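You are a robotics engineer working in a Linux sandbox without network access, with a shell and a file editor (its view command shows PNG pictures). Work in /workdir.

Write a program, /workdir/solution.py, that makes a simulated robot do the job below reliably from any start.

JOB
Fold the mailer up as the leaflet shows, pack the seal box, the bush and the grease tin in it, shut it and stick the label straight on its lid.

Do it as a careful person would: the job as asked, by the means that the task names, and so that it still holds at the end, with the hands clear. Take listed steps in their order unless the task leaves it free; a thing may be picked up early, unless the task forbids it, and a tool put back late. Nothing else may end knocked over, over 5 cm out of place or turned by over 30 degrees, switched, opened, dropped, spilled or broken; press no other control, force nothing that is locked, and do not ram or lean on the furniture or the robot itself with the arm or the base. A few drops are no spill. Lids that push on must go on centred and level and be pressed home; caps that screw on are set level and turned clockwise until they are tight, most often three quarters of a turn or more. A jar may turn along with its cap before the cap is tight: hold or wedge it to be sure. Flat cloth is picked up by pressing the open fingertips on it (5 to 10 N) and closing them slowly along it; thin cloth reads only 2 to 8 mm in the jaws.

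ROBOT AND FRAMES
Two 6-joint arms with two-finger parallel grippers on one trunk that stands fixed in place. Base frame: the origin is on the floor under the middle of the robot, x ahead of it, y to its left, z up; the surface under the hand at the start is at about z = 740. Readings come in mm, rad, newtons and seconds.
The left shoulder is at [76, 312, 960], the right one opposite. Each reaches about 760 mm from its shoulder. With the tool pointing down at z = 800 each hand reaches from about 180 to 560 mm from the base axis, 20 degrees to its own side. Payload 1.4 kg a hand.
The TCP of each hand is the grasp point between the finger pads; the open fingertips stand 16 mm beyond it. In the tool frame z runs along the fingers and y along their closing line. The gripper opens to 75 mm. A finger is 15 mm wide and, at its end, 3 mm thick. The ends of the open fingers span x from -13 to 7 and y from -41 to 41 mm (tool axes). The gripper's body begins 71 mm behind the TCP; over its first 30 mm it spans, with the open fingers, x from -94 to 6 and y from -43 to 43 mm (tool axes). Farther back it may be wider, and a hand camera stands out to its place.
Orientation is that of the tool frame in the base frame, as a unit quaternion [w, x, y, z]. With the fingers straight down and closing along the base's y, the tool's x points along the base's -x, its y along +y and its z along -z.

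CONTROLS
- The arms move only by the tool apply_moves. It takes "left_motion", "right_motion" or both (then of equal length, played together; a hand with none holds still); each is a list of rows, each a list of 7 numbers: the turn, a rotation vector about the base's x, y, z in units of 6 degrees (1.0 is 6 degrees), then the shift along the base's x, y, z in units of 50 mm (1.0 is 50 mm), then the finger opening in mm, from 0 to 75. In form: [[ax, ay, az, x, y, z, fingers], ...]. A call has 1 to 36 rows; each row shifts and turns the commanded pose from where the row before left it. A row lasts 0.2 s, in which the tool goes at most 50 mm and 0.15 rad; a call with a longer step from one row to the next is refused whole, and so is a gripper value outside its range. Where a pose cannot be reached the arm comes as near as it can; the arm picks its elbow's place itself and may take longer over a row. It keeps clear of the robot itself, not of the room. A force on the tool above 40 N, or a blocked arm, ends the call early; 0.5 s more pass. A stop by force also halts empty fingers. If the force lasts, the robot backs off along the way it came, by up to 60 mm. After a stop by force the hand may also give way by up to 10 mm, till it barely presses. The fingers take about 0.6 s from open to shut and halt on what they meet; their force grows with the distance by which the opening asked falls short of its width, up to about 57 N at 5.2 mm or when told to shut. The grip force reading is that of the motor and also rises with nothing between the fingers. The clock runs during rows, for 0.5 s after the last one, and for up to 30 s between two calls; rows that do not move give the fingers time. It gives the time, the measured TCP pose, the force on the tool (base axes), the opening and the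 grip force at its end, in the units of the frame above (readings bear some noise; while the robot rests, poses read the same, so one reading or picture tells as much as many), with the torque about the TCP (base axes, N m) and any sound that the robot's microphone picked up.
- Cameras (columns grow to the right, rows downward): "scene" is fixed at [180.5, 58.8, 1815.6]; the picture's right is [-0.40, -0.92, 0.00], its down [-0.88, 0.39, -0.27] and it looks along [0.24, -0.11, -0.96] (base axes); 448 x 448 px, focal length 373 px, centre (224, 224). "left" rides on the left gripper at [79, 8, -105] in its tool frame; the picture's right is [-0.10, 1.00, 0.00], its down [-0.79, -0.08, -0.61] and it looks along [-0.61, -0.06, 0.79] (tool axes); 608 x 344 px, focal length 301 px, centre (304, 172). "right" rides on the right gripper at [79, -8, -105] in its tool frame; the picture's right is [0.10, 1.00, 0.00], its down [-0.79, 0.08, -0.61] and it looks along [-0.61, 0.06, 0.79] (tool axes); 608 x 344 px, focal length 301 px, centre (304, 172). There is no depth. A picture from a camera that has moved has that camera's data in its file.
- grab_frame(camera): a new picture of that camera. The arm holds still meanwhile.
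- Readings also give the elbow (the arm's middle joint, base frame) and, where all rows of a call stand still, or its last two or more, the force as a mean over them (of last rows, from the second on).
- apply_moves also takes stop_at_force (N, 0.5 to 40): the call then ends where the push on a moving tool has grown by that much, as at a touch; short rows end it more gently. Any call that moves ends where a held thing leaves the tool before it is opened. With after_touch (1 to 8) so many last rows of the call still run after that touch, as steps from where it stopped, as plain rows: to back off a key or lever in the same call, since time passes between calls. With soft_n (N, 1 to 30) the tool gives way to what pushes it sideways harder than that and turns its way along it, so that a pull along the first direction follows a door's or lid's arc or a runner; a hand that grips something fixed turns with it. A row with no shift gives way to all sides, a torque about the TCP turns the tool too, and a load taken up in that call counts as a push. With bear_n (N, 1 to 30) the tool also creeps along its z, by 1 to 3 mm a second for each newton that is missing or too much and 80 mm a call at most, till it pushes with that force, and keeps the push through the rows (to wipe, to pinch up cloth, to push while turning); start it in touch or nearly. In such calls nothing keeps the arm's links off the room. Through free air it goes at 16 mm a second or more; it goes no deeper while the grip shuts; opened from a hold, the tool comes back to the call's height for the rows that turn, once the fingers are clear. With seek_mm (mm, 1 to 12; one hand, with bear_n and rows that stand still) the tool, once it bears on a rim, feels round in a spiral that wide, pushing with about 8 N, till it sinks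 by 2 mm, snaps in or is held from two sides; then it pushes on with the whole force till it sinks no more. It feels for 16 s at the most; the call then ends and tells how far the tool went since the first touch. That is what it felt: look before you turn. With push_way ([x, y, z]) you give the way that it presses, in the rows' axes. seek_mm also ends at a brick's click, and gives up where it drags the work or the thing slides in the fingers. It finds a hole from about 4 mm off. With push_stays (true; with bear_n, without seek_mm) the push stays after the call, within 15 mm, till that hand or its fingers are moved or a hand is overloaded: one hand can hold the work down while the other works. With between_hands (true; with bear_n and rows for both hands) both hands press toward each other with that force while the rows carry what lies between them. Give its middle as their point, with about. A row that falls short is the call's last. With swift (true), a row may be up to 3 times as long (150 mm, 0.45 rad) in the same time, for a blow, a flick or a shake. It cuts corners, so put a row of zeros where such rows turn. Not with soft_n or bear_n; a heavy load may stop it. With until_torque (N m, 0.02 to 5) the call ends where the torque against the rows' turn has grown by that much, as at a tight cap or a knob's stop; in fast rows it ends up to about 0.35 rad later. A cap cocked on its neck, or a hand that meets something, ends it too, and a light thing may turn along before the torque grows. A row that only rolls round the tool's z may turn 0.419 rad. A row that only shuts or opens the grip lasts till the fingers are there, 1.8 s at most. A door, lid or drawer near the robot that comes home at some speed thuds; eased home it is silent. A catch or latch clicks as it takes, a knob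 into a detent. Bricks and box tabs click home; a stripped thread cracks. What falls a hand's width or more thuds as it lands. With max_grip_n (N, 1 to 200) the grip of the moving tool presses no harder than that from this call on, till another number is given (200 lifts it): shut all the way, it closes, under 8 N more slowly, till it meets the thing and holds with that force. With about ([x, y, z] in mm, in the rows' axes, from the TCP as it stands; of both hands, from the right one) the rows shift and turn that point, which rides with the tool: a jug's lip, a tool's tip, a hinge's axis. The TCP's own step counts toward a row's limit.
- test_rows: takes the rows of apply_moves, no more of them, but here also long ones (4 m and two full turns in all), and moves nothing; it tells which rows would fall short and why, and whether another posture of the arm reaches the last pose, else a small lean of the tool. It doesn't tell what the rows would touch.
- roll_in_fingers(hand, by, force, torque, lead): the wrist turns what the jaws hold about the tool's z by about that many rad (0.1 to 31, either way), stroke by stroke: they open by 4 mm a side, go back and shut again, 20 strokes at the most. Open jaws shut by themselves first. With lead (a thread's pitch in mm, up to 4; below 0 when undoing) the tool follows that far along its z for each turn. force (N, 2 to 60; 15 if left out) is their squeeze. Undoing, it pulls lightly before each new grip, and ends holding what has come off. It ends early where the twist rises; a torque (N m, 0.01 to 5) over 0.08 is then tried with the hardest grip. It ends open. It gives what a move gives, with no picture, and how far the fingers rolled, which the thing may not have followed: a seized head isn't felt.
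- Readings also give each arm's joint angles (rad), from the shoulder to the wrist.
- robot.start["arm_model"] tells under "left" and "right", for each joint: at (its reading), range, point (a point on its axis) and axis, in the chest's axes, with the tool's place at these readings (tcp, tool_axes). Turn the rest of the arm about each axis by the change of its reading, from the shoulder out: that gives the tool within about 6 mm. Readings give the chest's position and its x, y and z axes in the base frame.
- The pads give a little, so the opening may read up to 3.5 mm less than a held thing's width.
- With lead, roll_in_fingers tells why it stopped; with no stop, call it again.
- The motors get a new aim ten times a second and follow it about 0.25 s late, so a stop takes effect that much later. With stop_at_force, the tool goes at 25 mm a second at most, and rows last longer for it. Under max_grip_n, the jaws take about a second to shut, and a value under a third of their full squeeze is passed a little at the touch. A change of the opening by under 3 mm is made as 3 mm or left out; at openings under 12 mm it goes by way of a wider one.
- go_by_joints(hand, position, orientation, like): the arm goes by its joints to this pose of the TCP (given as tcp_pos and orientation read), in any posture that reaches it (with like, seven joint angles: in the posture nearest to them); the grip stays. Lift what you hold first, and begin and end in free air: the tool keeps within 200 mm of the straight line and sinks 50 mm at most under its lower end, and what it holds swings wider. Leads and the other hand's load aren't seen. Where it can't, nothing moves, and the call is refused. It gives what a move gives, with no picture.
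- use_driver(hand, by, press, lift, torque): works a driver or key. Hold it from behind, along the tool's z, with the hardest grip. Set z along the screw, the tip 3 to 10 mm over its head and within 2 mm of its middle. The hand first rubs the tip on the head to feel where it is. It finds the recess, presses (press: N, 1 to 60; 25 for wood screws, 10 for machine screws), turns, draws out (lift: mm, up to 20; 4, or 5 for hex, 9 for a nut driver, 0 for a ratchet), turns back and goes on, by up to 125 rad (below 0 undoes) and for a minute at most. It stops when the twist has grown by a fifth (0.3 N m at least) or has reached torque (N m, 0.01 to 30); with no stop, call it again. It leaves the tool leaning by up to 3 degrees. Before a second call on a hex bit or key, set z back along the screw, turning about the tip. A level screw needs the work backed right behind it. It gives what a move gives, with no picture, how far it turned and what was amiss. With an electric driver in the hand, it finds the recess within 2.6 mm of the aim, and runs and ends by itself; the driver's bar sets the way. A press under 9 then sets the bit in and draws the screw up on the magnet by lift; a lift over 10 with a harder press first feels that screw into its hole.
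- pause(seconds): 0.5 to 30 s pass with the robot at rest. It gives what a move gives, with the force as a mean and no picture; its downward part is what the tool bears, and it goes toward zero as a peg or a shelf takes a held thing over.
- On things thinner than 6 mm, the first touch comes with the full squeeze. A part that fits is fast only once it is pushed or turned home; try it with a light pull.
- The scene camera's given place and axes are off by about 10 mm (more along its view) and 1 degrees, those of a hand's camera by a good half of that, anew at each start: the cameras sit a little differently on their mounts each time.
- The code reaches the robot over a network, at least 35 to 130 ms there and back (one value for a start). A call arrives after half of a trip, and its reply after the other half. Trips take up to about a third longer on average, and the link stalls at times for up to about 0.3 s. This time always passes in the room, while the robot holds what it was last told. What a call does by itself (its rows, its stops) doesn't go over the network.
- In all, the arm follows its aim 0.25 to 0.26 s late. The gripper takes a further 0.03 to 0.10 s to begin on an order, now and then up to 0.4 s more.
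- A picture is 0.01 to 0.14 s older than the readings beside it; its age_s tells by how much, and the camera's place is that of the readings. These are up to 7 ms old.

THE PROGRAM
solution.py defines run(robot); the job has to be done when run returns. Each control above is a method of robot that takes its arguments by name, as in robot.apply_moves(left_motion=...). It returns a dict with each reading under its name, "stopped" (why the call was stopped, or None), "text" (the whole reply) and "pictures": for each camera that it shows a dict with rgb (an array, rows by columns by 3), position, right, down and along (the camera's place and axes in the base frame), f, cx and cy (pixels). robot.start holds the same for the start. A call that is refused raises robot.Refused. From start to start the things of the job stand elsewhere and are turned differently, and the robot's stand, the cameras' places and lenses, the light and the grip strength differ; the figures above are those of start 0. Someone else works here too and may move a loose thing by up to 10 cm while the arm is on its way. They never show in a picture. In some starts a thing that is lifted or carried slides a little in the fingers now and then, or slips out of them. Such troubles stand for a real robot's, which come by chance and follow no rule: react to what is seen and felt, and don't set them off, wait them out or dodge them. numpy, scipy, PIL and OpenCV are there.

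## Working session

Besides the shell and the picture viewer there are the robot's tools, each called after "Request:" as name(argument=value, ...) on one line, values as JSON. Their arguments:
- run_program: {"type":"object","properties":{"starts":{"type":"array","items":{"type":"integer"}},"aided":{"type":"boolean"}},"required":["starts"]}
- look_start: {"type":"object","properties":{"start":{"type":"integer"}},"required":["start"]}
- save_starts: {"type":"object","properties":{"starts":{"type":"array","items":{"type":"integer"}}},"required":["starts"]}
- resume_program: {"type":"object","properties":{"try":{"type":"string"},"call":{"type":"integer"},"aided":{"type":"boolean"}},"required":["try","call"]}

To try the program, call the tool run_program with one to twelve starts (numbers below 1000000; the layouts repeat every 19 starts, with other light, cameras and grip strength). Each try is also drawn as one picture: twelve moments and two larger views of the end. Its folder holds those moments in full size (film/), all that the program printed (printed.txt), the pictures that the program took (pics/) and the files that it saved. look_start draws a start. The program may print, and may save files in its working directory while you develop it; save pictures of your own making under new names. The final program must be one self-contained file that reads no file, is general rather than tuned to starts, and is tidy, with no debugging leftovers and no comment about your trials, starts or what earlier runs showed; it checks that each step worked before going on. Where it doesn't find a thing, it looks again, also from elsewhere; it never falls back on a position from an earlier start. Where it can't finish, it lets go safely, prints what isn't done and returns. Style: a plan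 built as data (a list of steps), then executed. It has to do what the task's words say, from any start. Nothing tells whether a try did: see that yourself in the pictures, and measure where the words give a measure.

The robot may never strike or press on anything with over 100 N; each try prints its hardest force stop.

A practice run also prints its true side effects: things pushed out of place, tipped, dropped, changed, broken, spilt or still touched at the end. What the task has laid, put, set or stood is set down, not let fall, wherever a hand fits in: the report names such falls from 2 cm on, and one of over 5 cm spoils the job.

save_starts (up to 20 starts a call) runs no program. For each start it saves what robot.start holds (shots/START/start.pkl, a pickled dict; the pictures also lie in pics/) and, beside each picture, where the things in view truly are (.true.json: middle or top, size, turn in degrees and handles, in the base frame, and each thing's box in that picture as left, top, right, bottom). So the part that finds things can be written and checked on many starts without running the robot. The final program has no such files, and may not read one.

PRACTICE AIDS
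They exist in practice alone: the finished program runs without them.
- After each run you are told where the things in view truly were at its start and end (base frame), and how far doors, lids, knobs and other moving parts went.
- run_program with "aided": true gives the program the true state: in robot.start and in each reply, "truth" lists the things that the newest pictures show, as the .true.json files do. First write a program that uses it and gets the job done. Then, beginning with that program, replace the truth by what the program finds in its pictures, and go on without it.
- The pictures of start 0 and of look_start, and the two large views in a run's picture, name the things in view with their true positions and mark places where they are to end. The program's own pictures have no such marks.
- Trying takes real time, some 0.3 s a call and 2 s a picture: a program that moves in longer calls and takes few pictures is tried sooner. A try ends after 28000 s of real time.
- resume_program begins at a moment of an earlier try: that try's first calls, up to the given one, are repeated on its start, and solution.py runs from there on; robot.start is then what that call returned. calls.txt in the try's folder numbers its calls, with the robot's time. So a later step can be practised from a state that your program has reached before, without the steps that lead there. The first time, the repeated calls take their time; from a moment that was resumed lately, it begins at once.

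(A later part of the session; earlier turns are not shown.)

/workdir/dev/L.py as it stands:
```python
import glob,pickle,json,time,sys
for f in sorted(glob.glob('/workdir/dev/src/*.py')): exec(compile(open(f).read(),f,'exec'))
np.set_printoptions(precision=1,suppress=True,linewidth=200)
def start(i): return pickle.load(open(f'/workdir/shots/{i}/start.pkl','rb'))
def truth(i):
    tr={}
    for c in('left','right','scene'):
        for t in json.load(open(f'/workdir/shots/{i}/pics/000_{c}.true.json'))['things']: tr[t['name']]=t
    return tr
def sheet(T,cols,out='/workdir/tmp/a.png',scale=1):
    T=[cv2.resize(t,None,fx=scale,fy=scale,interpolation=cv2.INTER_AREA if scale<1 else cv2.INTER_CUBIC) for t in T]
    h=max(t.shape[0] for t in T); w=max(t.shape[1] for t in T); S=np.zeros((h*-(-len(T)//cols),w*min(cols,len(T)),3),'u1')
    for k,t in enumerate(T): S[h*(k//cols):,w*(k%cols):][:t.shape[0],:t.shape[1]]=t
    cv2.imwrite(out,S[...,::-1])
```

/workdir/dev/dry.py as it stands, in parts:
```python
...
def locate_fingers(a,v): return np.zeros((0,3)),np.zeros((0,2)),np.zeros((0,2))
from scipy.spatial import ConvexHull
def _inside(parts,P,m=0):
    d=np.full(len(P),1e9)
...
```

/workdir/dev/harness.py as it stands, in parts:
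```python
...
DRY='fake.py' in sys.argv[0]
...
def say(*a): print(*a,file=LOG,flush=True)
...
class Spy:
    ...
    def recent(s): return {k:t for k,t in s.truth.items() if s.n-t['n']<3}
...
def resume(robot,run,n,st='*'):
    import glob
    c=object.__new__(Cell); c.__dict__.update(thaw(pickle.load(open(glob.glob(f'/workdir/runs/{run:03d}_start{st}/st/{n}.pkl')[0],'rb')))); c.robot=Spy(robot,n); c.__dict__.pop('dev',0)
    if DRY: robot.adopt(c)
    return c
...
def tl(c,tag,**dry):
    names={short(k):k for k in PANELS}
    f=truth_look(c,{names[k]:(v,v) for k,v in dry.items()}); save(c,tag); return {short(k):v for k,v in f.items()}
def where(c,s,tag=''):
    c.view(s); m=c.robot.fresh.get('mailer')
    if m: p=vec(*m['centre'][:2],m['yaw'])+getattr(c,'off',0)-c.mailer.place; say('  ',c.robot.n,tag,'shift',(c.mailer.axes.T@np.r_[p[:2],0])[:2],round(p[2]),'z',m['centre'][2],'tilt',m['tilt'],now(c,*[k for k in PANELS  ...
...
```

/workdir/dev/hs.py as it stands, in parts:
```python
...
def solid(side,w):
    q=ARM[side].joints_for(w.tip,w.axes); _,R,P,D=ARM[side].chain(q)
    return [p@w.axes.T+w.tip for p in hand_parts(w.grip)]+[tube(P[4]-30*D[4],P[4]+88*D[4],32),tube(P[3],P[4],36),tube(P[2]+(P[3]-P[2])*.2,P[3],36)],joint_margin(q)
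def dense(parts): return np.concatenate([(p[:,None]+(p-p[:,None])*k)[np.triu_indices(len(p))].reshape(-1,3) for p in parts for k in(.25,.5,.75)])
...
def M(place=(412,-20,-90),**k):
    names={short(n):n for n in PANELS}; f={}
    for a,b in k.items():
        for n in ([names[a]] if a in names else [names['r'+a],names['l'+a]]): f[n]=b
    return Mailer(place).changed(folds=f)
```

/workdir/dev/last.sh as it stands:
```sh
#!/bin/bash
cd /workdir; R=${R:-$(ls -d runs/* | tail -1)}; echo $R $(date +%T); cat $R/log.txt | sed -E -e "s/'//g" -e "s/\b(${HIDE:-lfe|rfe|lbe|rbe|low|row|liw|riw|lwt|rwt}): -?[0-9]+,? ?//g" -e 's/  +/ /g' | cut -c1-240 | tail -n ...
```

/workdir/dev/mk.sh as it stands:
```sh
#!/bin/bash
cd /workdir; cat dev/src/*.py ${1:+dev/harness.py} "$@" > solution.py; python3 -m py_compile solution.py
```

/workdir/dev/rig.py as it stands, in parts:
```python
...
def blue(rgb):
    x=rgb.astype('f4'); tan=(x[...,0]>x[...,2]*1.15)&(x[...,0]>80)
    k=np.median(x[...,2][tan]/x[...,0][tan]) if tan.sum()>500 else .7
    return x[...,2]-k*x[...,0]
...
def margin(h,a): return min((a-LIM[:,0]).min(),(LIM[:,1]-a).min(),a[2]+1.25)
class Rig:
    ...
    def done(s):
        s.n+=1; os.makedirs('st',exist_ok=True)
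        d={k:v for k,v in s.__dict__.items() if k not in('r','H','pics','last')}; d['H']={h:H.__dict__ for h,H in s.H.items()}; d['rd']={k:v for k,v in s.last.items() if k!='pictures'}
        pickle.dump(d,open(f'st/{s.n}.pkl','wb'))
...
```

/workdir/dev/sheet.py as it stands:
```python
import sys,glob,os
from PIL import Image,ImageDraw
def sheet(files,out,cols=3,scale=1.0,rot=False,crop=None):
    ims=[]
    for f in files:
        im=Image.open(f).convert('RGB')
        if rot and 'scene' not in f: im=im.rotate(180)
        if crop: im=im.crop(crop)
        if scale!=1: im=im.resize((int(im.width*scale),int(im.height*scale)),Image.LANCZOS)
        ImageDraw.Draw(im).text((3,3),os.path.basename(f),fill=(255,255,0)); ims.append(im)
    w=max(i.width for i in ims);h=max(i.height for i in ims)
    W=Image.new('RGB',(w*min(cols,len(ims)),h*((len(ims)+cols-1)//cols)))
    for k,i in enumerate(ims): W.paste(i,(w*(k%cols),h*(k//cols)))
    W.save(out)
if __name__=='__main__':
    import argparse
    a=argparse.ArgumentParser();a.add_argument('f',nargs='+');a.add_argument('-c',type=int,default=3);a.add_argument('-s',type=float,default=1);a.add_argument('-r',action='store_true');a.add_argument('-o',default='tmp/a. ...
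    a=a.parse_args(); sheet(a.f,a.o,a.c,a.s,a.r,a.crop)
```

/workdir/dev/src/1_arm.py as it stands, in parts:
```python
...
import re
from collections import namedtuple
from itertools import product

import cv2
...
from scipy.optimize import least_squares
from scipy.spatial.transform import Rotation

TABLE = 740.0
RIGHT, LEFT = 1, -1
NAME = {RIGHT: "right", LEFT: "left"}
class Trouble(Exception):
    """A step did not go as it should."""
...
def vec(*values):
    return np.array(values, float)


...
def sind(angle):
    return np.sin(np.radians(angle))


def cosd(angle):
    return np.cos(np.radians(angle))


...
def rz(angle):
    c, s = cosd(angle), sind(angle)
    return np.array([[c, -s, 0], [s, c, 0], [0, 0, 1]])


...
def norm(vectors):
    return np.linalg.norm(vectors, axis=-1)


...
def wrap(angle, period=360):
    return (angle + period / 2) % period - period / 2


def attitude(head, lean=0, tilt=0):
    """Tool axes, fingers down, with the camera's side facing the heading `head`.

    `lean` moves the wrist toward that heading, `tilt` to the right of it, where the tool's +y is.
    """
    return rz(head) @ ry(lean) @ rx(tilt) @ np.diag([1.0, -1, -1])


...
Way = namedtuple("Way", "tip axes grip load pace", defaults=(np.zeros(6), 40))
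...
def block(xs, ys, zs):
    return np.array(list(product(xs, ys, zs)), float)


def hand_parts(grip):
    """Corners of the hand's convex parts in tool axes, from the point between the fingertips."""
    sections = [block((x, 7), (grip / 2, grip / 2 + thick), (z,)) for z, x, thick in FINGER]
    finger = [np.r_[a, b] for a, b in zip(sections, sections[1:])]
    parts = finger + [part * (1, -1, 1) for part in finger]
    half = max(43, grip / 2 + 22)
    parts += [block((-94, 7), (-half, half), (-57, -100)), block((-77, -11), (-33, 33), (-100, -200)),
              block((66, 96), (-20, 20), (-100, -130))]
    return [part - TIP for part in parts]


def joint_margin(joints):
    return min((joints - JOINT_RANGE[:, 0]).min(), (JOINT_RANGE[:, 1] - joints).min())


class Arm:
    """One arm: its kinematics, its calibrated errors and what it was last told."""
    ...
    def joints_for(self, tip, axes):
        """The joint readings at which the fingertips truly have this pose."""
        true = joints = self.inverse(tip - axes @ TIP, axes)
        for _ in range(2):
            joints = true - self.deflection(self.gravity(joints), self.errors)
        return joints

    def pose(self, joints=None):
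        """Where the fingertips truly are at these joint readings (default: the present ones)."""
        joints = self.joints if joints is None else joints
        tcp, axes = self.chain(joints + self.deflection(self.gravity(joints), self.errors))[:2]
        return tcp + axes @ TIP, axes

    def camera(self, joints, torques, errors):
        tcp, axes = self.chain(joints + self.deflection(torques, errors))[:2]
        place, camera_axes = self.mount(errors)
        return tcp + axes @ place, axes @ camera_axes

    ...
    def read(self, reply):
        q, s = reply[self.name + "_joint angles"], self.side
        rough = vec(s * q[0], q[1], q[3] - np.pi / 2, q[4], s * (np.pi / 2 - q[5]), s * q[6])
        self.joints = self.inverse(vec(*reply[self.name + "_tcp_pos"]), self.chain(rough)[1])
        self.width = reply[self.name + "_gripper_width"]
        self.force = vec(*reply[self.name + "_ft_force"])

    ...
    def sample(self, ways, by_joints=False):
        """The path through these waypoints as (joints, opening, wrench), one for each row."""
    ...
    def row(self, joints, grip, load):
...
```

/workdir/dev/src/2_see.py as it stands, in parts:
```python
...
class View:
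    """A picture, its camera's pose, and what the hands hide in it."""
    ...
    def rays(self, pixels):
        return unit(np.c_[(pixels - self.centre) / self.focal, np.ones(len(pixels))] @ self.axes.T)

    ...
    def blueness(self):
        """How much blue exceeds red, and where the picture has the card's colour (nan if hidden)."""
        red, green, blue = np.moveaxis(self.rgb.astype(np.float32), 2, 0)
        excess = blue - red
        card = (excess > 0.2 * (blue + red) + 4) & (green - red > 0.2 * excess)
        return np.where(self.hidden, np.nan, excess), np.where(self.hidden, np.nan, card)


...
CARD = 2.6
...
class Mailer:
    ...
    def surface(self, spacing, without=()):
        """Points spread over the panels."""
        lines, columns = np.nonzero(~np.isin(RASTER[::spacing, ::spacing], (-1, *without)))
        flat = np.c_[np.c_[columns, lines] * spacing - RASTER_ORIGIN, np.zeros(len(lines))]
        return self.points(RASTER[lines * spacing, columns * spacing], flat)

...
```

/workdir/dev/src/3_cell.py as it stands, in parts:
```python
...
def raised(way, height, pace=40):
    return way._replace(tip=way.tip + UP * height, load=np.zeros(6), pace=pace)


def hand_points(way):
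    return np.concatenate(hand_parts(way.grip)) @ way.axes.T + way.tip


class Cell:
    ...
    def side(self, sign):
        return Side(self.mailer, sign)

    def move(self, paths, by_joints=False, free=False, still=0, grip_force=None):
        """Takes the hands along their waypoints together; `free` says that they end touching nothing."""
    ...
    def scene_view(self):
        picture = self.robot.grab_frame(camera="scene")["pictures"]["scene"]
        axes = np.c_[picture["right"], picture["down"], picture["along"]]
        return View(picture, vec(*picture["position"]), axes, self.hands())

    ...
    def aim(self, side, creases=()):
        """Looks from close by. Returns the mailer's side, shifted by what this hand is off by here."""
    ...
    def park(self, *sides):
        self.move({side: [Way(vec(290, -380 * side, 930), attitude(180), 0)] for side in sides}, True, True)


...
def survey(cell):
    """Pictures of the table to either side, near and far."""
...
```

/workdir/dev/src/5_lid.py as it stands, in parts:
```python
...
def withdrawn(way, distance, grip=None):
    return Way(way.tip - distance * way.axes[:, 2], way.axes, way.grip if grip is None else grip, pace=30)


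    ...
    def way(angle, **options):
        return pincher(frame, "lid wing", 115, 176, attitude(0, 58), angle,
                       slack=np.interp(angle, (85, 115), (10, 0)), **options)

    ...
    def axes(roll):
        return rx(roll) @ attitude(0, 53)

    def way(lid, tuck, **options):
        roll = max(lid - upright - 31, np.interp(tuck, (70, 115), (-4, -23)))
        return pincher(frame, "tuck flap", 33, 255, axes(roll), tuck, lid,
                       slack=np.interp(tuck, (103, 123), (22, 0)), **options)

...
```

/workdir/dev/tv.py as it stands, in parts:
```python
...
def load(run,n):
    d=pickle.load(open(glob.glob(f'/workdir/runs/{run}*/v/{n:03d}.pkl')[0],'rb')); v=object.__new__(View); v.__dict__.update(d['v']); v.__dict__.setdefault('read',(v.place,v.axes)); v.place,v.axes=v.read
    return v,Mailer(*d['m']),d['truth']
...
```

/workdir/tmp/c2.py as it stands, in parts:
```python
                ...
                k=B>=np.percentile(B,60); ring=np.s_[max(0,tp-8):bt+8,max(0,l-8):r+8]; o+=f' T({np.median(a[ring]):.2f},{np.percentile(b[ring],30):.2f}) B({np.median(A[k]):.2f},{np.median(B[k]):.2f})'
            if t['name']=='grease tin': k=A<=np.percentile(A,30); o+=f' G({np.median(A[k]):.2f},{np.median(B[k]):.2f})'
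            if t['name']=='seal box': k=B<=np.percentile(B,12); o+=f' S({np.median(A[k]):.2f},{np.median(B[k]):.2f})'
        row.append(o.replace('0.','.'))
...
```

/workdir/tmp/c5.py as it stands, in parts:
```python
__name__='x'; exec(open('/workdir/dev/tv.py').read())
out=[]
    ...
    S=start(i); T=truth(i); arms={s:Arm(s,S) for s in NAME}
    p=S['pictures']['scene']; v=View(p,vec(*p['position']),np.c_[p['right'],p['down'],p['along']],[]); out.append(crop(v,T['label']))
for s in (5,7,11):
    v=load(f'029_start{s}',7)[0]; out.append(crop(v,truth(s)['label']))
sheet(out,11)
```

View /workdir/tmp/a.png

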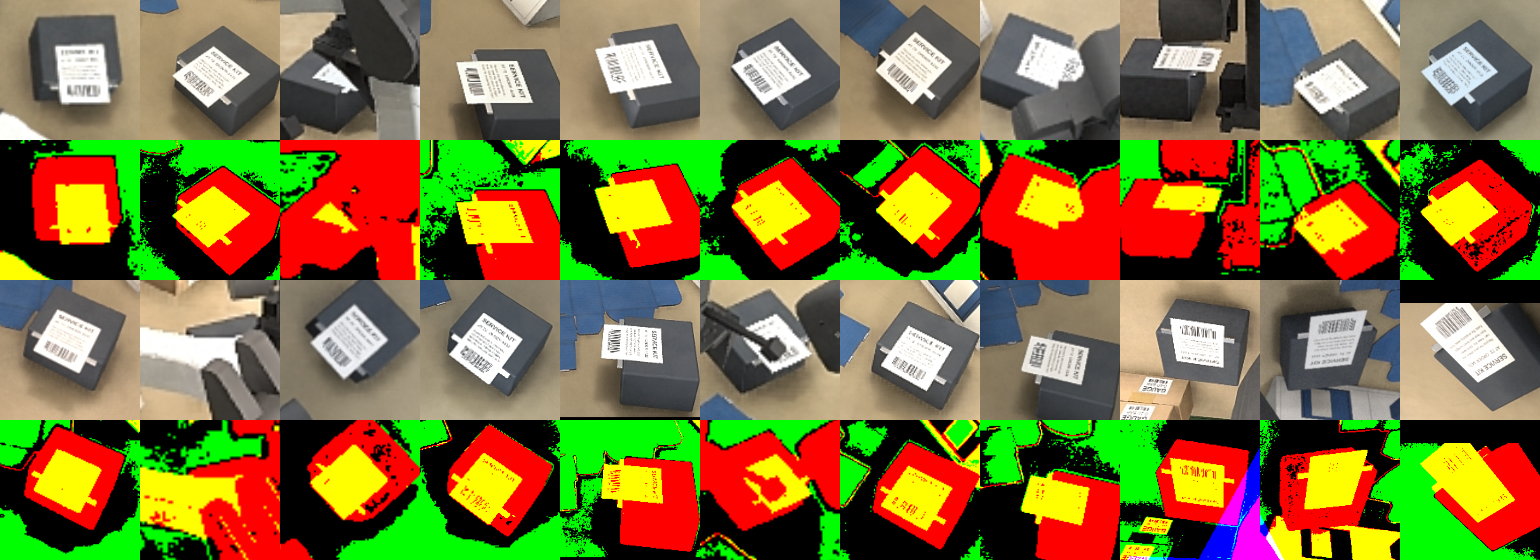

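```bash
cd /workdir; cat > dev/src/2_things.py <<'E'


# ---------------------------------------------------------------- the parts, the label and the table

# A part: the test for its colour, the height and size of what has that colour, its width in the jaws,
# and its place in the mailer with the hand's lean there.
Part = namedtuple("Part", "colour height size width place lean")
PARTS = {
    "seal box": Part(lambda warm, yellow: (warm < -0.05) & (yellow < -0.16), 17, (59, 28), 46, (31, 4), 30),
    "bush": Part(lambda warm, yellow: (warm > 0.05) & (yellow > 0.55), 7.5, (37, 33), 26, (-20, -23), 22),
    "grease tin": Part(lambda warm, yellow: (warm < -0.2) & (yellow > 0.2), 15, (48, 47), 47, (-37, 21), 38),
}
LABEL_SIZE, FEEDER_HEIGHT = (90, 70), 75
MAP_CORNER, MAP_SIZE = vec(100, -700), (750, 1400)


def chroma(view):
    """The picture's log ratios of red to green and of green to blue."""
    logs = np.log(cv2.GaussianBlur(view.rgb.astype(np.float32), (0, 0), 0.6) + 8)
    return logs[..., 0] - logs[..., 1], logs[..., 1] - logs[..., 2]


def wood(view):
    warm, yellow = chroma(view)
    return (warm > 0.02) & (warm < 0.3) & (yellow > 0.11) & (yellow < 0.5)


def from_above(view, image, height):
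    """An image of this view laid on a level plane, at 1 px per mm with x to the right; nan where it is not seen."""
    lens = np.array([[view.focal, 0, view.centre[0]], [0, view.focal, view.centre[1]], [0, 0, 1]])
    plane = np.c_[np.eye(3)[:, :2], vec(*MAP_CORNER, TABLE + height) - view.place]
    steep = view.rays(np.indices(image.shape)[::-1].reshape(2, -1).T)[:, 2].reshape(image.shape) < -0.3
    return cv2.warpPerspective(np.where(steep & ~view.hidden, image, np.nan).astype(np.float32), lens @ view.axes.T @ plane,
                               MAP_SIZE, flags=cv2.INTER_LINEAR | cv2.WARP_INVERSE_MAP, borderValue=np.nan)


def patches(plan, thinnest):
    """The wholly seen patches of a mask from above, holes filled and spurs cut off: middle, heading, length, width."""
    def outlines(mask):
        return cv2.findContours(mask.astype(np.uint8), cv2.RETR_EXTERNAL, cv2.CHAIN_APPROX_NONE)[0]

    def disc(size):
        return cv2.getStructuringElement(cv2.MORPH_ELLIPSE, (size, size))

    mask = cv2.morphologyEx((plan > 0.5).astype(np.uint8), cv2.MORPH_CLOSE, disc(5))
    mask = cv2.morphologyEx(cv2.drawContours(mask, outlines(mask), -1, 1, cv2.FILLED), cv2.MORPH_OPEN, disc(thinnest))
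    unseen = cv2.dilate(np.isnan(plan).astype(np.uint8), disc(5))
    for outline in outlines(mask):
        if unseen[outline[:, 0, 1], outline[:, 0, 0]].mean() < 0.05:
            _, sides, angle = cv2.minAreaRect(outline)
            moments = cv2.moments(cv2.convexHull(outline))
            yield (MAP_CORNER + vec(moments["m10"], moments["m01"]) / moments["m00"],
                   angle + 90 * (sides[1] > sides[0]), vec(max(sides), min(sides)) + 0.5)


def ring(middle, radius):
    angles = np.arange(0, 360, 10)
    return middle[:2] + radius * np.c_[cosd(angles), sind(angles)]


def best_patch(views, masks, height, size, thinnest):
    """The middle and heading of a patch of this size, by the view that shows it best; None if none does.

    `masks` gives for a view where it has the patch's colour, and where that of its surroundings.
    """
    found = []
    for view in views:
        inner, outer = (from_above(view, mask, height) for mask in masks(view))
        for middle, heading, sides in patches(inner, thinnest):
            around, sight = sample(outer, ring(middle, size[0] / 2 + 20) - MAP_CORNER, 0), np.r_[middle, TABLE] - view.place
            misfit = np.abs(sides / size - 1).max()
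            if misfit < 0.33 and np.nansum(around) > 0.4 * np.isfinite(around).sum() + 1:
                found.append((norm(sight) ** 2 / -sight[2] * (0.15 + misfit), vec(*middle, heading)))
    return min(found, key=lambda entry: entry[0])[1] if found else None


def spot_part(name, views):
    """Where a part lies on the table or on the mailer: x, y and the heading of its long side."""
    part = PARTS[name]
    return best_patch(views, lambda view: (part.colour(*chroma(view)), wood(view) | (view.blueness()[1] == 1)),
                      part.height, part.size, 13)


def spot_label(views, height=FEEDER_HEIGHT):
    """Where the label lies on something darker, with its far end away from the robot: x, y and turn."""
    def masks(view):
        (warm, yellow), blue = chroma(view), view.rgb[..., 2]
        level = np.median(blue[wood(view)]) if wood(view).any() else 255
        return (np.abs(yellow) < 0.11) & (np.abs(warm) < 0.13) & (blue > level), view.rgb[..., 0] < 0.8 * level

    place = best_patch(views, masks, height, LABEL_SIZE, 19)
    return None if place is None else vec(*place[:2], wrap(place[2], 180) - 90)


def bare_table(views):
    """From above: where any view shows the table's colour, and where any shows anything."""
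    plans = np.array([from_above(view, wood(view), 0) for view in views])
    return np.nansum(plans, 0) > 0.5, np.isfinite(plans).any(0)
E
cat > tmp/c4.py <<'E'
__name__='x'; exec(open('/workdir/dev/tv.py').read())
def err(f,t,per): return None if f is None else np.r_[f[:2]-t['centre'][:2],wrap(f[2]-t['yaw'],per)].round().astype(int)[:3 if per>1 else 2]
def every(V,T): return ' '.join(f'{k[0]}{e}' for k,e in [('label',err(spot_label(V),T['label'],360))]+[(k,err(spot_part(k,V),T[k],180 if k[0]=='s' else 1)) for k in PARTS] if e is not None)
if len(sys.argv)<2:
  for i in range(19):
    S=start(i); T=truth(i); arms={s:Arm(s,S) for s in NAME}; hands=[p@a.pose()[1].T+a.pose()[0] for a in arms.values() for p in hand_parts(75)[:6]]; row=[]
    for c in('scene','left','right'):
        p=S['pictures'][c]; v=View(p,vec(*p['position']),np.c_[p['right'],p['down'],p['along']],hands if c!='scene' else []); row.append(c[0]+': '+every([v],T))
    print(i,' | '.join(row).replace('  ',' ').replace('[ ','[').replace('  ',' '))
out=[]
for s in (5,7,11):
    D=pickle.load(open(f'/workdir/runs/029_start{s}/st/43.pkl','rb')); V=[]
    arms={g:object.__new__(Arm) for g in NAME}
    for g in NAME: arms[g].__dict__.update(D['arms'][g][2])
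    for f in sorted(glob.glob(f'/workdir/runs/029_start{s}/v/*.pkl')):
        v=load(f'029_start{s}',int(f[-7:-4]))[0]
        if hasattr(v,'side'): v.place,v.axes=arms[v.side].camera(v.joints,v.torques,arms[v.side].errors); V.append(v)
    T=truth(s); t=time.time(); print(s,D['mailer'][2]['place']-(*T['mailer']['centre'][:2],T['mailer']['yaw']),every(V,T),round(time.time()-t,1))
    a,b=bare_table(V); im=np.stack([a,a,~b],-1).astype('u1').transpose(1,0,2)[::-1,::-1]*255; out.append(im)
sheet(out,3,scale=.4)
E
python3 tmp/c4.py
```

```text
0 s: l[-12 -14 -2] s[-3 -5 3] | l: b[12 -10] | r: s[1 2 -2]
1 s: l[-3 -8 1] b[-9 -31] | l: b[-16 -4] | r: s[-14 29 2]
2 s: l[12 31 -1] s[-5 8 2] b[-11 11] | l: b[-38 2] | r: g[-47 15]
3 s: l[-6 -17 0] s[6 -50 0] | l: s[1 3 3] b[0 7] | r: g[24 47]
4 s: l[6 8 0] s[4 2 1] b[7 0] g[6 -1] | l: s[-3 -7 4] | r: b[-12 -59]
5 s: l[0 -1 -1] b[11 -9] | l: | r: s[20 51 -5]
6 s: | l: | r: 
7 s: l[7 -11 0] g[8 -16] | l: s[-11 -12 0] | r: s[-2 8 4]
8 s: l[12 -40 -1] s[8 -6 0] b[6 -8] g[5 -6] | l: b[-9 0] g[-5 -3] | r: 
9 s: l[-16 -27 0] | l: b[-5 -1] | r: 
10 s: l[-17 2 1] s[-26 12 -1] | l: b[19 12] g[27 1] | r: s[-7 29 2]
11 s: l[8 18 0] | l: b[11 20] | r: l[-1 3 -1]
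12 s: l[135 -374 48] s[-26 -26 0] b[62 346] | l: b[2 -5] g[12 -7] | r: 
13 s: s[7 2 -1] b[7 -3] | l: s[17 1 3] b[7 -4] | r: s[-12 -34 -2] g[-4 -21]
14 s: l[-3 7 0] | l: b[-10 2] g[-7 2] | r: s[-21 -24 1] b[-17 -20]
15 s: l[8 14 0] s[9 13 -2] | l: g[17 13] | r: l[-26 -1 -3]
16 s: l[-202 684 -14] g[-3 -6] | l: b[-32 22] | r: b[-3 4]
17 s: l[2 -13 0] s[6 -31 7] | l: b[-4 1] g[-4 0] | r: s[20 20 0] g[32 25]
18 s: l[1 -18 -1] s[6 -31 -1] b[4 -30] | l: s[12 -15 -1] g[9 -21] | r: l[0 6 -1]
5 [-6.2  1.1  0.5] l[-8 -1  1] s[-10   4   0] b[-12  -1] g[-8 -4] 3.0
7 [ 7.4 -0.5  0.2] l[-1 -9  1] s[ 7  0 -1] b[ 7 -1] g[7 3] 2.9
11 [-3.5 -2.8 -0.5] s[-5 -3  0] b[-7  0] g[-6  7] 2.9
```

View /workdir/tmp/a.png

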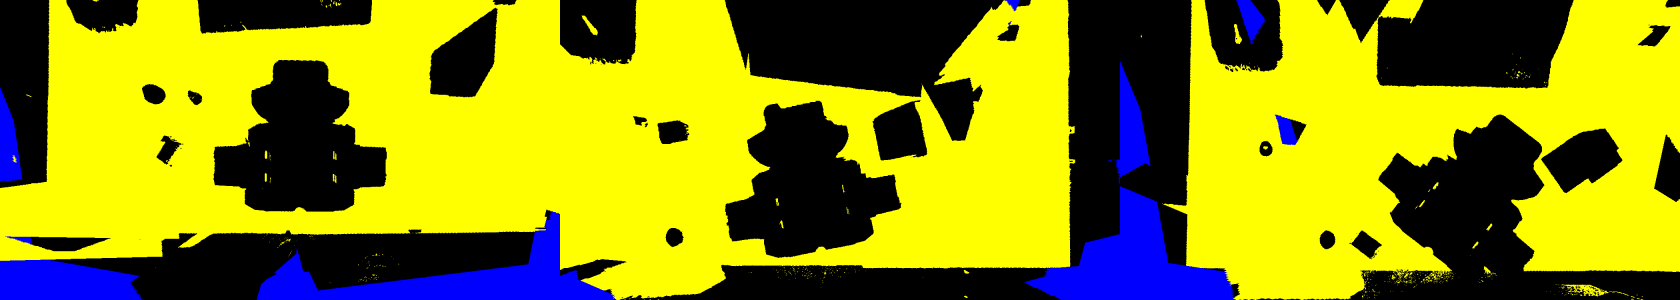

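```bash
cd /workdir; cat > tmp/g1.py <<'E'
exec(open('/workdir/dev/hs.py').read())
def ok(p,h,lean,grip):
    w=Way(vec(*p[:2],TABLE+7),attitude(h,lean),grip); r=[]
    for x in (w,raised(w,70)):
        S,m=solid(LEFT,x); H=dense(S); r.append(min(m,np.maximum(H[:,0]-150,np.maximum(H[:,2]-893,840-H[:,2])).min()/150))
    return min(r)
def runs(hs):
    hs=list(hs); return f'{hs[0]}..{hs[-1]}({len(hs)})' if hs else '-'
for i in range(19):
    T=truth(i); o=[]
    for k,part in PARTS.items():
        if k not in T: o.append('?'); continue
        p=T[k]['centre']; good=[h for h in range(0,360,10) if ok(p,h,part.lean,part.width+18)>.08]; o.append(f'{k[0]} {p[0]:.0f},{p[1]:.0f} {runs(good)}')
        if k[0]=='s': y=T[k]['yaw']%180; o.append(f'yaw {y:.0f}: '+' '.join(f'{ok(p,h,30,64):.2f}' for h in (y,y+180)))
    print(i,' | '.join(o))
E
python3 tmp/g1.py
```

```text
0 s 540,325 90..280(20) | yaw 172: 1.15 -0.93 | b 264,166 50..250(10) | g 518,163 70..250(19)
1 s 490,367 90..290(21) | yaw 46: -0.57 1.15 | b 405,312 80..280(21) | g 403,437 110..290(19)
2 s 308,402 110..300(15) | yaw 25: -1.05 0.05 | b 572,328 100..270(18) | g 525,404 100..280(19)
3 s 281,374 110..290(10) | yaw 87: -0.15 0.46 | b 366,400 100..300(21) | g 502,329 90..280(20)
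4 s 625,282 120..230(12) | yaw 95: -0.05 -0.11 | b 502,363 80..290(22) | g 606,395 120..260(15)
5 s 476,268 80..270(20) | yaw 148: 1.02 -0.71 | b 608,206 120..220(11) | g 608,294 110..250(15)
6 s 448,298 80..280(21) | yaw 79: 0.13 0.55 | b 199,301 - | g 327,217 70..250(16)
7 s 505,410 90..290(21) | yaw 99: 0.26 0.45 | b 534,494 110..290(19) | g 247,401 250..290(5)
8 s 435,537 110..310(21) | yaw 91: -0.22 0.89 | b 368,341 90..290(21) | g 270,404 120..290(7)
9 s 583,313 100..260(17) | yaw 131: 0.78 -0.37 | b 458,408 90..300(22) | g 574,220 90..250(17)
10 s 616,418 140..250(12) | yaw 56: -0.45 0.51 | b 393,392 90..300(22) | g 584,314 100..260(17)
11 s 242,83 30..110(9) | yaw 53: 0.15 -0.07 | b 480,334 80..290(22) | g 254,175 60..110(6)
12 s 361,394 100..290(20) | yaw 153: 0.42 -0.48 | b 467,337 80..290(22) | g 440,246 80..260(19)
13 s 537,340 90..280(20) | yaw 85: 0.12 0.47 | b 351,343 90..290(21) | g 421,273 80..270(20)
14 s 438,207 70..260(20) | yaw 50: -0.15 0.86 | b 397,126 50..260(22) | g 444,299 90..270(19)
15 s 256,249 70..260(7) | yaw 165: -0.16 -1.08 | b 334,325 80..290(22) | g 504,176 70..260(20)
16 s 394,276 80..270(20) | yaw 131: 0.73 -0.47 | b 493,115 50..260(22) | g 631,136 110..210(11)
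17 s 272,205 60..250(9) | yaw 160: -0.12 -1.03 | b 360,298 80..280(21) | g 419,224 80..260(19)
18 s 305,251 70..260(13) | yaw 58: -0.12 0.37 | b 252,155 40..240(10) | g 412,361 100..280(19)
```

```bash
cd /workdir; python3 - <<'E'
p='dev/src/2_things.py'; s=open(p).read()
s=s.replace('''def patches(plan, thinnest):
    """The wholly seen patches of a mask from above, holes filled and spurs cut off: middle, heading, length, width."""
    def outlines(mask):
        return cv2.findContours(mask.astype(np.uint8), cv2.RETR_EXTERNAL, cv2.CHAIN_APPROX_NONE)[0]
''','''def patches(plan, size):
    """The wholly seen patches of a mask from above, holes filled and spurs cut off: middle, heading and sides."""
    def outlines(mask):
        found = cv2.findContours(mask, cv2.RETR_LIST, cv2.CHAIN_APPROX_NONE)[0]
        return [outline for outline in found if 0.3 < -cv2.contourArea(outline, True) / np.prod(size) < 2]
''')
s=s.replace('''    mask = cv2.morphologyEx(cv2.drawContours(mask, outlines(mask), -1, 1, cv2.FILLED), cv2.MORPH_OPEN, disc(thinnest))
''','''    mask = cv2.drawContours(np.zeros_like(mask), outlines(mask), -1, 1, cv2.FILLED)
    mask = cv2.morphologyEx(mask, cv2.MORPH_OPEN, disc(size[1] // 7 * 2 + 1))
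''')
s=s.replace("def best_patch(views, masks, height, size, thinnest):","def best_patch(views, masks, height, size):").replace("patches(inner, thinnest)","patches(inner, size)").replace("part.height, part.size, 13)","part.height, part.size)").replace("LABEL_SIZE, 19)","LABEL_SIZE)")
open(p,'w').write(s)

p='dev/src/1_arm.py'; s=open(p).read()
s=s.replace("from collections import namedtuple\n","from collections import namedtuple\nfrom functools import lru_cache\n").replace("from scipy.spatial.transform","from scipy.spatial import ConvexHull\nfrom scipy.spatial.transform")
s=s.replace('''def joint_margin(joints):''','''@lru_cache
def hand_planes(grip):
    return [np.unique(ConvexHull(part).equations.round(4), axis=0) for part in hand_parts(grip)]


def hand_gap(way, points):
    """How far the hand stays from these points, up to 50 mm."""
    local = (points - way.tip) @ way.axes
    local = local[norm(local - (0, 0, -100)) < 200]
    return min((local @ planes[:, :3].T + planes[:, 3]).max(1).min(initial=50) for planes in hand_planes(round(way.grip)))


def joint_margin(joints):''')
s=s.replace('''    def camera(self, joints, torques, errors):''','''    def room(self, way):
        """How freely this pose is reached: the lesser of the gap to the trunk and 100 times the joints' margin."""
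        return min(100 * joint_margin(self.joints_for(way.tip, way.axes)), hand_gap(way, TRUNK_FRONT))

    def camera(self, joints, torques, errors):''')
s=s.replace('''def hand_parts(grip):''','''TRUNK_FRONT = block((120, 150), np.arange(-450, 451, 15), (840, 866, 893))


def hand_parts(grip):''')
open(p,'w').write(s)
E
cat > dev/src/6_pack.py <<'E'


# ---------------------------------------------------------------- the parts

def column(points, top):
    return np.concatenate([np.c_[points, np.full(len(points), TABLE + z)] for z in np.linspace(4, top, 2 + int(top) // 25)])


def part_rim(name, place):
    """Points round a part's footprint."""
    if name != "seal box":
        return ring(place, PARTS[name].size[1] / 2)
    return place[:2] + (ring(vec(0, 0), 50).clip((-35, -23), (35, 23)) @ rz(place[2])[:2, :2].T)


def obstacles(cell, without=None):
    """Points on everything that stands on the table."""
    loose = [column(part_rim(name, place), 18) for name, place in cell.parts.items() if name != without]
    card = cell.mailer.surface(10)
    return np.concatenate(loose + [card[card[:, 2] > TABLE + 6], cell.fixtures])


def grasp_at(name, place, heading, lean, tilt=0):
    opening = PARTS[name].width + 22
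    height = 3.5 + 7 * abs(sind(lean)) + 0.4 * opening * abs(sind(tilt))
    return Way(vec(*place[:2], TABLE + height), attitude(heading, lean, tilt), opening, pace=12)


def choose_grasp(cell, name, leans, tilts=(0,)):
    """The hand and the heading, lean and tilt with which it takes a part most freely; None if there is no room."""
    place, points, options = cell.parts[name], obstacles(cell, name), []
    headings = place[2] % 180 + vec(0, 180) if name == "seal box" else np.arange(45, 316, 15)
    side = LEFT if place[1] > -60 else RIGHT
    for pose in product(headings, leans, tilts):
        grasp = grasp_at(name, place, *pose)
        room = min(cell.arms[side].room(grasp), cell.arms[side].room(raised(grasp, 70)), 3 * hand_gap(grasp, points))
        options.append((min(room, 30) - 0.02 * abs(pose[0] - 195) - 0.05 * abs(pose[1] - 20) - abs(pose[2]), room, pose))
    _, room, pose = max(options)
    return (side, pose) if room > 6 else None


def look_at_part(cell, name, side, pose):
    """Looks at a part from as steeply above as the arm allows. Tells whether it still lies where it did."""
    place, (heading, lean, tilt) = cell.parts[name], pose
    hovers = [withdrawn(grasp_at(name, place, heading, angle, tilt), 85) for angle in np.linspace(min(lean, 0), lean, 4)]
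    travel(cell, side, next((way for way in hovers if cell.arms[side].room(way) > 10), hovers[-1]))
    seen = spot_part(name, [cell.view(side)])
    cell.parts[name] = find_part(cell, name) if seen is None else seen
    return seen is not None and norm(seen[:2] - place[:2]) < 25 and (name != "seal box" or abs(wrap(seen[2] - place[2], 180)) < 12)


def travel(cell, side, way):
    """Takes a hand to a pose in free air, over or round what is in its way."""
    arm, points = cell.arms[side], obstacles(cell)
    porch = cell.side(side).way((215, -35, 135), attitude(-90, 25), arm.goal.grip)
    routes = [[way], [raised(arm.goal, 60), raised(way, 60), way], [porch, way],
              [raised(arm.goal, 60), porch, raised(way, 60), way], [raised(arm.goal, 150), raised(way, 150), way]]

    def room(route):
        path = [Way(*arm.pose(joints), grip) for joints, grip, _ in arm.sample(route, True)]
        return min(min(hand_gap(step, points), arm.room(step) + 10, hand_points(step)[:, 2].min() - TABLE) for step in path)

    rooms = [min(room(route), 18) for route in routes]
    cell.move({side: routes[np.argmax(rooms)]}, True, True, still=1)


def find_part(cell, name):
    place = spot_part(name, survey(cell))
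    if place is None:
        raise Trouble(f"the {name} is not to be seen")
    return place


def pick(cell, name, leans, tilts=(0,)):
    """Takes a part off the table. Returns the hand and its heading, lean and tilt; None if there is no room."""
    for _ in range(4):
        choice = choose_grasp(cell, name, leans, tilts)
        if choice is None:
            return None
        if look_at_part(cell, name, *choice):
            break
    else:
        raise Trouble(f"the {name} does not lie still")
    side, (heading, lean, tilt) = choice
    place = cell.parts[name]
    heading += wrap(place[2] - heading, 180) * (name == "seal box")
    grasp = grasp_at(name, place, heading, lean, tilt)
    cell.move({side: [raised(grasp, 30, 20)]}, free=True)
    cell.move({side: [raised(grasp, 28), grasp]}, still=1)
    cell.move({side: [grasp._replace(grip=0)]}, still=8, grip_force=PARTS[name].force)
    cell.move({side: [raised(grasp._replace(grip=0), 35, 12)]}, free=True)
    check_grip(cell, side, name)
    del cell.parts[name]
    return side, (heading, lean, tilt)


def check_grip(cell, side, name):
    if not -10 < cell.arms[side].width - PARTS[name].width < 10:
        cell.move({side: [cell.arms[side].goal._replace(grip=70)]}, grip_force=200)
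        raise Trouble(f"the {name} is not in the fingers")


def set_down(cell, side, way, height):
    """Lowers what a hand holds from this height till it stands, lets go and rises again."""
    arm = cell.arms[side]
    held = way._replace(grip=0)
    cell.move({side: [raised(held, height, 20)]}, free=True)
    cell.move({side: [raised(held, height - 2), raised(held, 12, 10), raised(held, -2, 4)]}, still=1)
    loose = raised(way, -1, 10)._replace(grip=arm.width + 10)
    cell.move({side: [loose] * 4 + [raised(loose, 25, 10), raised(loose, height + 15, 20)]}, grip_force=200)


def pack(cell, name):
    """Puts a part in its place in the mailer."""
    part = PARTS[name]
    side, pose = pick(cell, name, (part.lean,))
    height = grasp_at(name, (0, 0), *pose).tip[2] - TABLE + CARD

    def target(frame, v=part.place[1]):
        return frame.way((part.place[0] * frame.sign, v, height), attitude(-90, part.lean), 0)

    travel(cell, side, raised(target(cell.side(side), -25), 125))
    check_grip(cell, side, name)
    set_down(cell, side, target(cell.aim(side)), 78)
E
sed -i 's/Part = namedtuple("Part", "colour height size width place lean")/Part = namedtuple("Part", "colour height size width force place lean")/; s/(59, 28), 46, (31, 4)/(59, 28), 46, 8, (31, 4)/; s/(37, 33), 26, (-20/(37, 33), 26, 15, (-20/; s/(48, 47), 47, (-37/(48, 47), 47, 13, (-37/' dev/src/2_things.py
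cat > dev/x6.py <<'E'
def parts_truth(c,tag):
    c.view(LEFT); c.scene_view(); T=c.robot.recent(); m=T.get('mailer')
    if m: say(tag,'box',m['centre'],m['yaw'],{k:((rz(-m['yaw'])@(vec(*T[k]['centre'])-(*m['centre'][:2],740))).round(),wrap(T[k]['yaw']-m['yaw'],180),T[k]['tilt']) for k in PARTS if k in T})
@guard
def run(robot):
    c=resume(robot,55,369,5); c.mailer.folds.update({'left back ear':90,'back wall':91})
    c.parts={'seal box':vec(470,270,-32),'bush':vec(600,205,0),'grease tin':vec(600,290,0)}; c.fixtures=np.zeros((0,3))
    if DRY: globals()['spot_part']=lambda n,v:c.parts[n]
    for k in PARTS:
        pack(c,k); say(k,c.robot.n,c.arms[LEFT].width); parts_truth(c,k); tl(c,k)
E
dev/mk.sh dev/x6.py; python3 dev/fake.py 5 | cut -c1-220; python3 tmp/c4.py x
```

```text
-- 5
5 [-6.2  1.1  0.5] l[-8 -1  2] s[-10   4   0] b[-12  -1] g[-8 -4] 3.3
7 [ 7.4 -0.5  0.2] l[-1 -9  1] s[ 7  0 -1] b[ 7 -1] g[7 3] 2.8
11 [-3.5 -2.8 -0.5] s[-3 -7 -1] b[-7  0] g[-6  7] 2.8Traceback (most recent call last):
  File "/workdir/dev/fake.py", line 32, in <module>
    FAKE=Fake(i); print('--',i); run(FAKE)
                                 ~~~^^^^^^
  File "solution.py", line 1611, in run
  File "solution.py", line 1640, in run
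  File "solution.py", line 1507, in pack
  File "solution.py", line 1483, in pick
  File "solution.py", line 1491, in check_grip
Trouble: the seal box is not in the fingers
```

```bash
cd /workdir; cat >> dev/dry.py <<'E'
def check_grip(cell,side,name): cell.arms[side].width=PARTS[name].width-1
E
python3 dev/fake.py 5 | cut -c1-220
```

```text
-- 5
   traced2:1628/travel:1455 {'hands rf-r': (12, '12/12')}
   traced2:1628/set_down:1498 {'hands rbody': (13, '1/3'), 'l body tf': (2, '3/3')}
   traced2:1628/set_down:1499 {'l body tf': (2, '2/12'), 'l body l': (2, '9/12')}
   traced2:1628/set_down:1501 {'l body l': (3, '7/11'), 'l body tf': (1, '11/11')}
seal box 379 10.0
   traced2:1628/home:837 {'l body tf': (6, '1/10')}
== call 382 t=21 seal box
bush 392 10.0
== call 395 t=43 bush
   traced2:1628/set_down:1498 {'l body tf': (1, '4/4')}
   traced2:1628/set_down:1499 {'l body tf': (1, '2/12'), 'l body l': (1, '11/12')}
   traced2:1628/set_down:1501 {'l body l': (1, '5/11'), 'l body tf': (1, '11/11')}
grease tin 405 10.0
== call 408 t=65 grease tin
dry ok
```

```bash
cd /workdir; cat > tmp/p9.py <<'E'
exec(open('/workdir/dev/hs.py').read())
from scipy.optimize import differential_evolution
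m=M((0,0,0),fw=89,bw=90,fe=90,be=90,ow=90,wt=82,iw=98); P=m.surface(4); P=P[P[:,2]>TABLE+45]; P=P[(P[:,2]<TABLE+64)|(P[:,1]>40)]
def rim(n,u,v): return part_rim(n,vec(u,v,90)) if n!='bush' else ring(vec(u,v),17)
def sd(n,u,v,Q):
    d=Q-(u,v)
    if n=='seal box': d=abs(d)-(23,35); return (norm(d.clip(0))+d.max(1).clip(None,0)).min()
    return (norm(d)-(17 if n=='bush' else 23.5)).min()
def ev(x,order,show=False):
    out={}; done=[]
    for n,(u,v,lean,h) in zip(order,x.reshape(3,4)):
        h=-90 if n=='seal box' else h; w=grasp_at(n,(u,v),h,lean)._replace(grip=PARTS[n].width+8); w=raised(w,2.6)
        out[n[0]+' box']=min(hand_gap(w,P),hand_gap(raised(w,50),P))-1.3; R=rim(n,u,v)
        out[n[0]+' zone']=min(77-abs(R[:,0]).max(),R[:,1].min()+48,53-R[:,1].max())
        for k,a,b in done:
            out[n[0]+' '+k[0]]=sd(k,a,b,R); out[n[0]+' hand '+k[0]]=hand_gap(w,column(rim(k,a,b) if k!='bush' else ring(vec(a,b),14),21))+2
        done.append((n,u,v))
    if show: print(order,x.reshape(3,4).round().astype(int).tolist(),{k:round(v) for k,v in out.items() if v<12})
    return -min(out.values())+.01*x.reshape(3,4)[:,2].sum()
def go(order):
    B={'seal box':[(15,45),(-12,12),(20,42),(-91,-89)],'bush':[(-55,10),(-31,35),(0,42),(-200,-40)],'grease tin':[(-50,10),(-25,30),(0,42),(-200,-40)]}
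    r=differential_evolution(ev,sum((B[n] for n in order),[]),args=(order,),popsize=8,maxiter=70,seed=1,tol=0,polish=False,mutation=(.4,.8),recombination=.9); ev(r.x,order,True)
with Pool(2) as p: p.map(go,[('seal box','bush','grease tin'),('seal box','grease tin','bush'),('grease tin','bush','seal box'),('grease tin','seal box','bush')])
E
time OMP_NUM_THREADS=1 python3 tmp/p9.py
```

```text
real	1m46.812s
user	3m27.964s
sys	0m0.132s
```

```bash
cd /workdir; OMP_NUM_THREADS=1 python3 -u tmp/p9.py
```

```text
('seal box', 'bush', 'grease tin') [[29, -7, 30, -90], [-33, -4, 0, -188], [-33, -4, 0, -180]] {'s box': 6, 's zone': 6, 'b box': 7, 'g box': 6, 'g b': 6}
('seal box', 'grease tin', 'bush') [[33, -7, 27, -89], [-40, 13, 41, -79], [-16, -25, 18, -90]] {'s box': 4, 's zone': 6, 'g box': 4, 'g hand s': 10, 'b box': 4, 'b zone': 6, 'b s': 9, 'b hand s': 4, 'b g': 4, 'b hand g': 5}
('grease tin', 'bush', 'seal box') [[-12, -7, 0, -180], [-50, 10, 40, -71], [36, -11, 21, -90]] {'g box': 3, 'b box': 1, 'b zone': 10, 'b g': 1, 'b hand g': 1, 's box': 1, 's zone': 2, 's g': 2, 's hand g': 1}
('grease tin', 'seal box', 'bush') [[-31, -20, 21, -90], [29, -8, 27, -90], [-21, 24, 42, -90]] {'g box': 5, 'g zone': 5, 's box': 5, 's zone': 5, 's hand g': 5, 'b box': 5, 'b zone': 12, 'b g': 5, 'b hand g': 5, 'b s': 10, 'b hand s': 5}
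```

```bash
cd /workdir; python3 - <<'E'
p='dev/src/2_things.py'; s=open(p).read()
i=s.index('    "seal box": Part'); j=s.index('}\nLABEL')
s=s[:i]+'''    "seal box": Part(lambda warm, yellow: (warm < -0.05) & (yellow < -0.16), 17, (59, 28), 46, 8, (34, -3), 31),
    "grease tin": Part(lambda warm, yellow: (warm < -0.2) & (yellow > 0.2), 15, (48, 47), 47, 13, (-39, 16), 41),
    "bush": Part(lambda warm, yellow: (warm > 0.05) & (yellow > 0.55), 7.5, (37, 33), 26, 15, (-16, -24), 19),
'''+s[j:]
open(p,'w').write(s)
E
sed -i 's/grip=arm.width + 10/grip=arm.width + 9/' dev/src/6_pack.py; dev/mk.sh dev/x6.py; python3 dev/fake.py 5 | cut -c1-220
```

```text
-- 5
   traced2:1628/travel:1455 {'hands rf+r': (12, '13/13')}
   traced2:1628/set_down:1498 {'hands rf-r': (11, '1/3')}
seal box 379 9.0
== call 382 t=22 seal box
   traced2:1628/set_down:1499 {'l body lwt': (5, '10/12'), 'l body liw': (3, '12/12')}
   traced2:1628/set_down:1501 {'l body liw': (3, '4/11')}
grease tin 392 9.0
== call 395 t=44 grease tin
   traced2:1628/set_down:1499 {'l body tf': (0, '8/12')}
   traced2:1628/set_down:1501 {'l body tf': (0, '5/11')}
bush 405 9.0
== call 408 t=66 bush
dry ok
```

Request:
resume_program(try="055_start5", call=369, aided=true)

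```text
start 5: the program ran to its end; ended at 676 s after 7 calls; force stops 0; side effects: pk seals is still touched; picture: runs/061_start5/film.png
truly, at the start (base frame, mm): mailer middle [440.0, -51.0, 741.0], turned -91.0 degrees; seal box middle [476.0, 268.0, 748.0], turned -32.0 degrees; mailer inside top [444.0, -51.0, 743.0], turned -91.0 degrees; bush middle [608.0, 206.0, 749.0], turned 171.0 degrees; grease tin middle [608.0, 294.0, 749.0], turned -75.0 degrees; label middle [626.0, -426.0, 815.0], turned -94.0 degrees; mailer front wall middle [357.0, -50.0, 741.0], turned to 0.0 degrees (shut 90.0, open 0.0); mailer right front ear middle [357.0, -161.0, 741.0], turned to -0.0 degrees (shut 90.0, open 0.0); mailer left front ear middle [359.0, 61.0, 741.0], turned to -0.0 degrees (shut 90.0, open 0.0); mailer right outer wall middle [439.0, -171.0, 741.0], turned to -0.0 degrees (shut 90.0, open 0.0); mailer right wall top middle [438.0, -204.0, 741.0], turned to 0.0 degrees (shut 90.0, open 0.0); mailer left outer wall middle [441.0, 70.0, 741.0], turned to -0.0 degrees (shut 90.0, open 0.0); mailer right inner wall middle [438.0, -236.0, 741.0], turned to 0.0 degrees (shut 90.0, open 0.0); mailer left wall top middle [442.0, 103.0, 741.0], turned to 0.0 degrees (shut 90.0, open 0.0); mailer back wall middle [524.0, -51.0, 741.0], turned to -0.0 degrees (shut 90.0, open 0.0); mailer right back ear middle [521.0, -163.0, 741.0], turned to 0.0 degrees (shut 90.0, open 0.0)
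truly, at the end (base frame, mm): mailer middle [438.0, -5.0, 741.0], turned -95.0 degrees; seal box middle [422.0, -20.0, 876.0], turned -6.0 degrees; mailer inside top [442.0, -6.0, 743.0], turned -95.0 degrees; bush middle [608.0, 206.0, 749.0], turned 171.0 degrees; grease tin middle [608.0, 294.0, 749.0], turned -75.0 degrees; label middle [626.0, -426.0, 815.0], turned -94.0 degrees; mailer lid middle [493.0, -10.0, 853.0], turned to 0.0 degrees (shut 90.0, open 0.0); mailer tuck flap middle [494.0, -10.0, 931.0], turned to -0.2 degrees (shut 90.0, open 0.0); mailer right wall top middle [431.0, -93.0, 801.0], turned to 80.3 degrees (shut 90.0, open 0.0); mailer front wall middle [384.0, -1.0, 771.0], turned to 89.4 degrees (shut 90.0, open 0.0); mailer right lid wing middle [484.0, -111.0, 853.0], turned to 0.0 degrees (shut 90.0, open 0.0); mailer right inner wall middle [431.0, -89.0, 773.0], turned to 98.9 degrees (shut 90.0, open 0.0); mailer left wall top middle [446.0, 82.0, 801.0], turned to 83.1 degrees (shut 90.0, open 0.0); mailer right outer wall middle [430.0, -96.0, 771.0], turned to 89.6 degrees (shut 90.0, open 0.0); mailer back wall middle [492.0, -10.0, 771.0], turned to 89.5 degrees (shut 90.0, open 0.0); mailer left lid wing middle [503.0, 90.0, 853.0], turned to -1.6 degrees (shut 90.0, open 0.0)
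truly, parts that move: mailer front wall turns from 90 (shut) to 0 (open) degrees: 0 at the start, 0 to 89.4 on the way, 89.4 at the end; mailer right front ear turns from 90 (shut) to 0 (open) degrees: -0 at the start, -0 to -0 on the way, -0 at the end; mailer left front ear turns from 90 (shut) to 0 (open) degrees: -0 at the start, -0 to -0 on the way, -0 at the end; mailer right outer wall turns from 90 (shut) to 0 (open) degrees: -0 at the start, -0 to 89.6 on the way, 89.6 at the end; mailer right wall top turns from 90 (shut) to 0 (open) degrees: 0 at the start, 0 to 80.3 on the way, 80.3 at the end; mailer left outer wall turns from 90 (shut) to 0 (open) degrees: -0 at the start, -0 to 89.6 on the way, 89.6 at the end; mailer right inner wall turns from 90 (shut) to 0 (open) degrees: 0 at the start, 0 to 98.9 on the way, 98.9 at the end; mailer left wall top turns from 90 (shut) to 0 (open) degrees: 0 at the start, 0 to 83.1 on the way, 83.1 at the end
```

```bash
cd /workdir; dev/last.sh 6 0.45 30
```

```text
runs/061_start5 04:40:10
 !! 376 [left hand out of reach, approached as far as the arm can: row 13 (row 13: the arm would meet the other arm; short by 20.0 mm and 0.017 rad)]
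 File "solution.py", line 813, in send raise Trouble(fault) <run_path>.Trouble: an arm fell short 
```

```bash
cd /workdir; sed -i 's/(-16, -24), 19/(-15, -22), 21/; s/(-39, 16), 41/(-38, 18), 41/' dev/src/2_things.py; python3 - <<'E'
p='dev/src/6_pack.py'; s=open(p).read()
s=s.replace("    side, (heading, lean, tilt) = choice\n","    side, (heading, lean, tilt) = choice\n")
s=s.replace("        if look_at_part(cell, name, *choice):","        cell.park(-choice[0])\n        if look_at_part(cell, name, *choice):")
open(p,'w').write(s)
E
dev/mk.sh dev/x6.py; python3 dev/fake.py 5 | cut -c1-220
```

```text
-- 5
seal box 380 9.0
== call 383 t=24 seal box
   traced2:1629/set_down:1500 {'l body liw': (4, '12/12')}
   traced2:1629/set_down:1502 {'l body liw': (4, '4/11')}
grease tin 394 9.0
== call 397 t=49 grease tin
   traced2:1629/set_down:1500 {'l body tf': (3, '10/12')}
   traced2:1629/set_down:1502 {'l body tf': (3, '4/11')}
bush 408 9.0
== call 411 t=72 bush
dry ok
```

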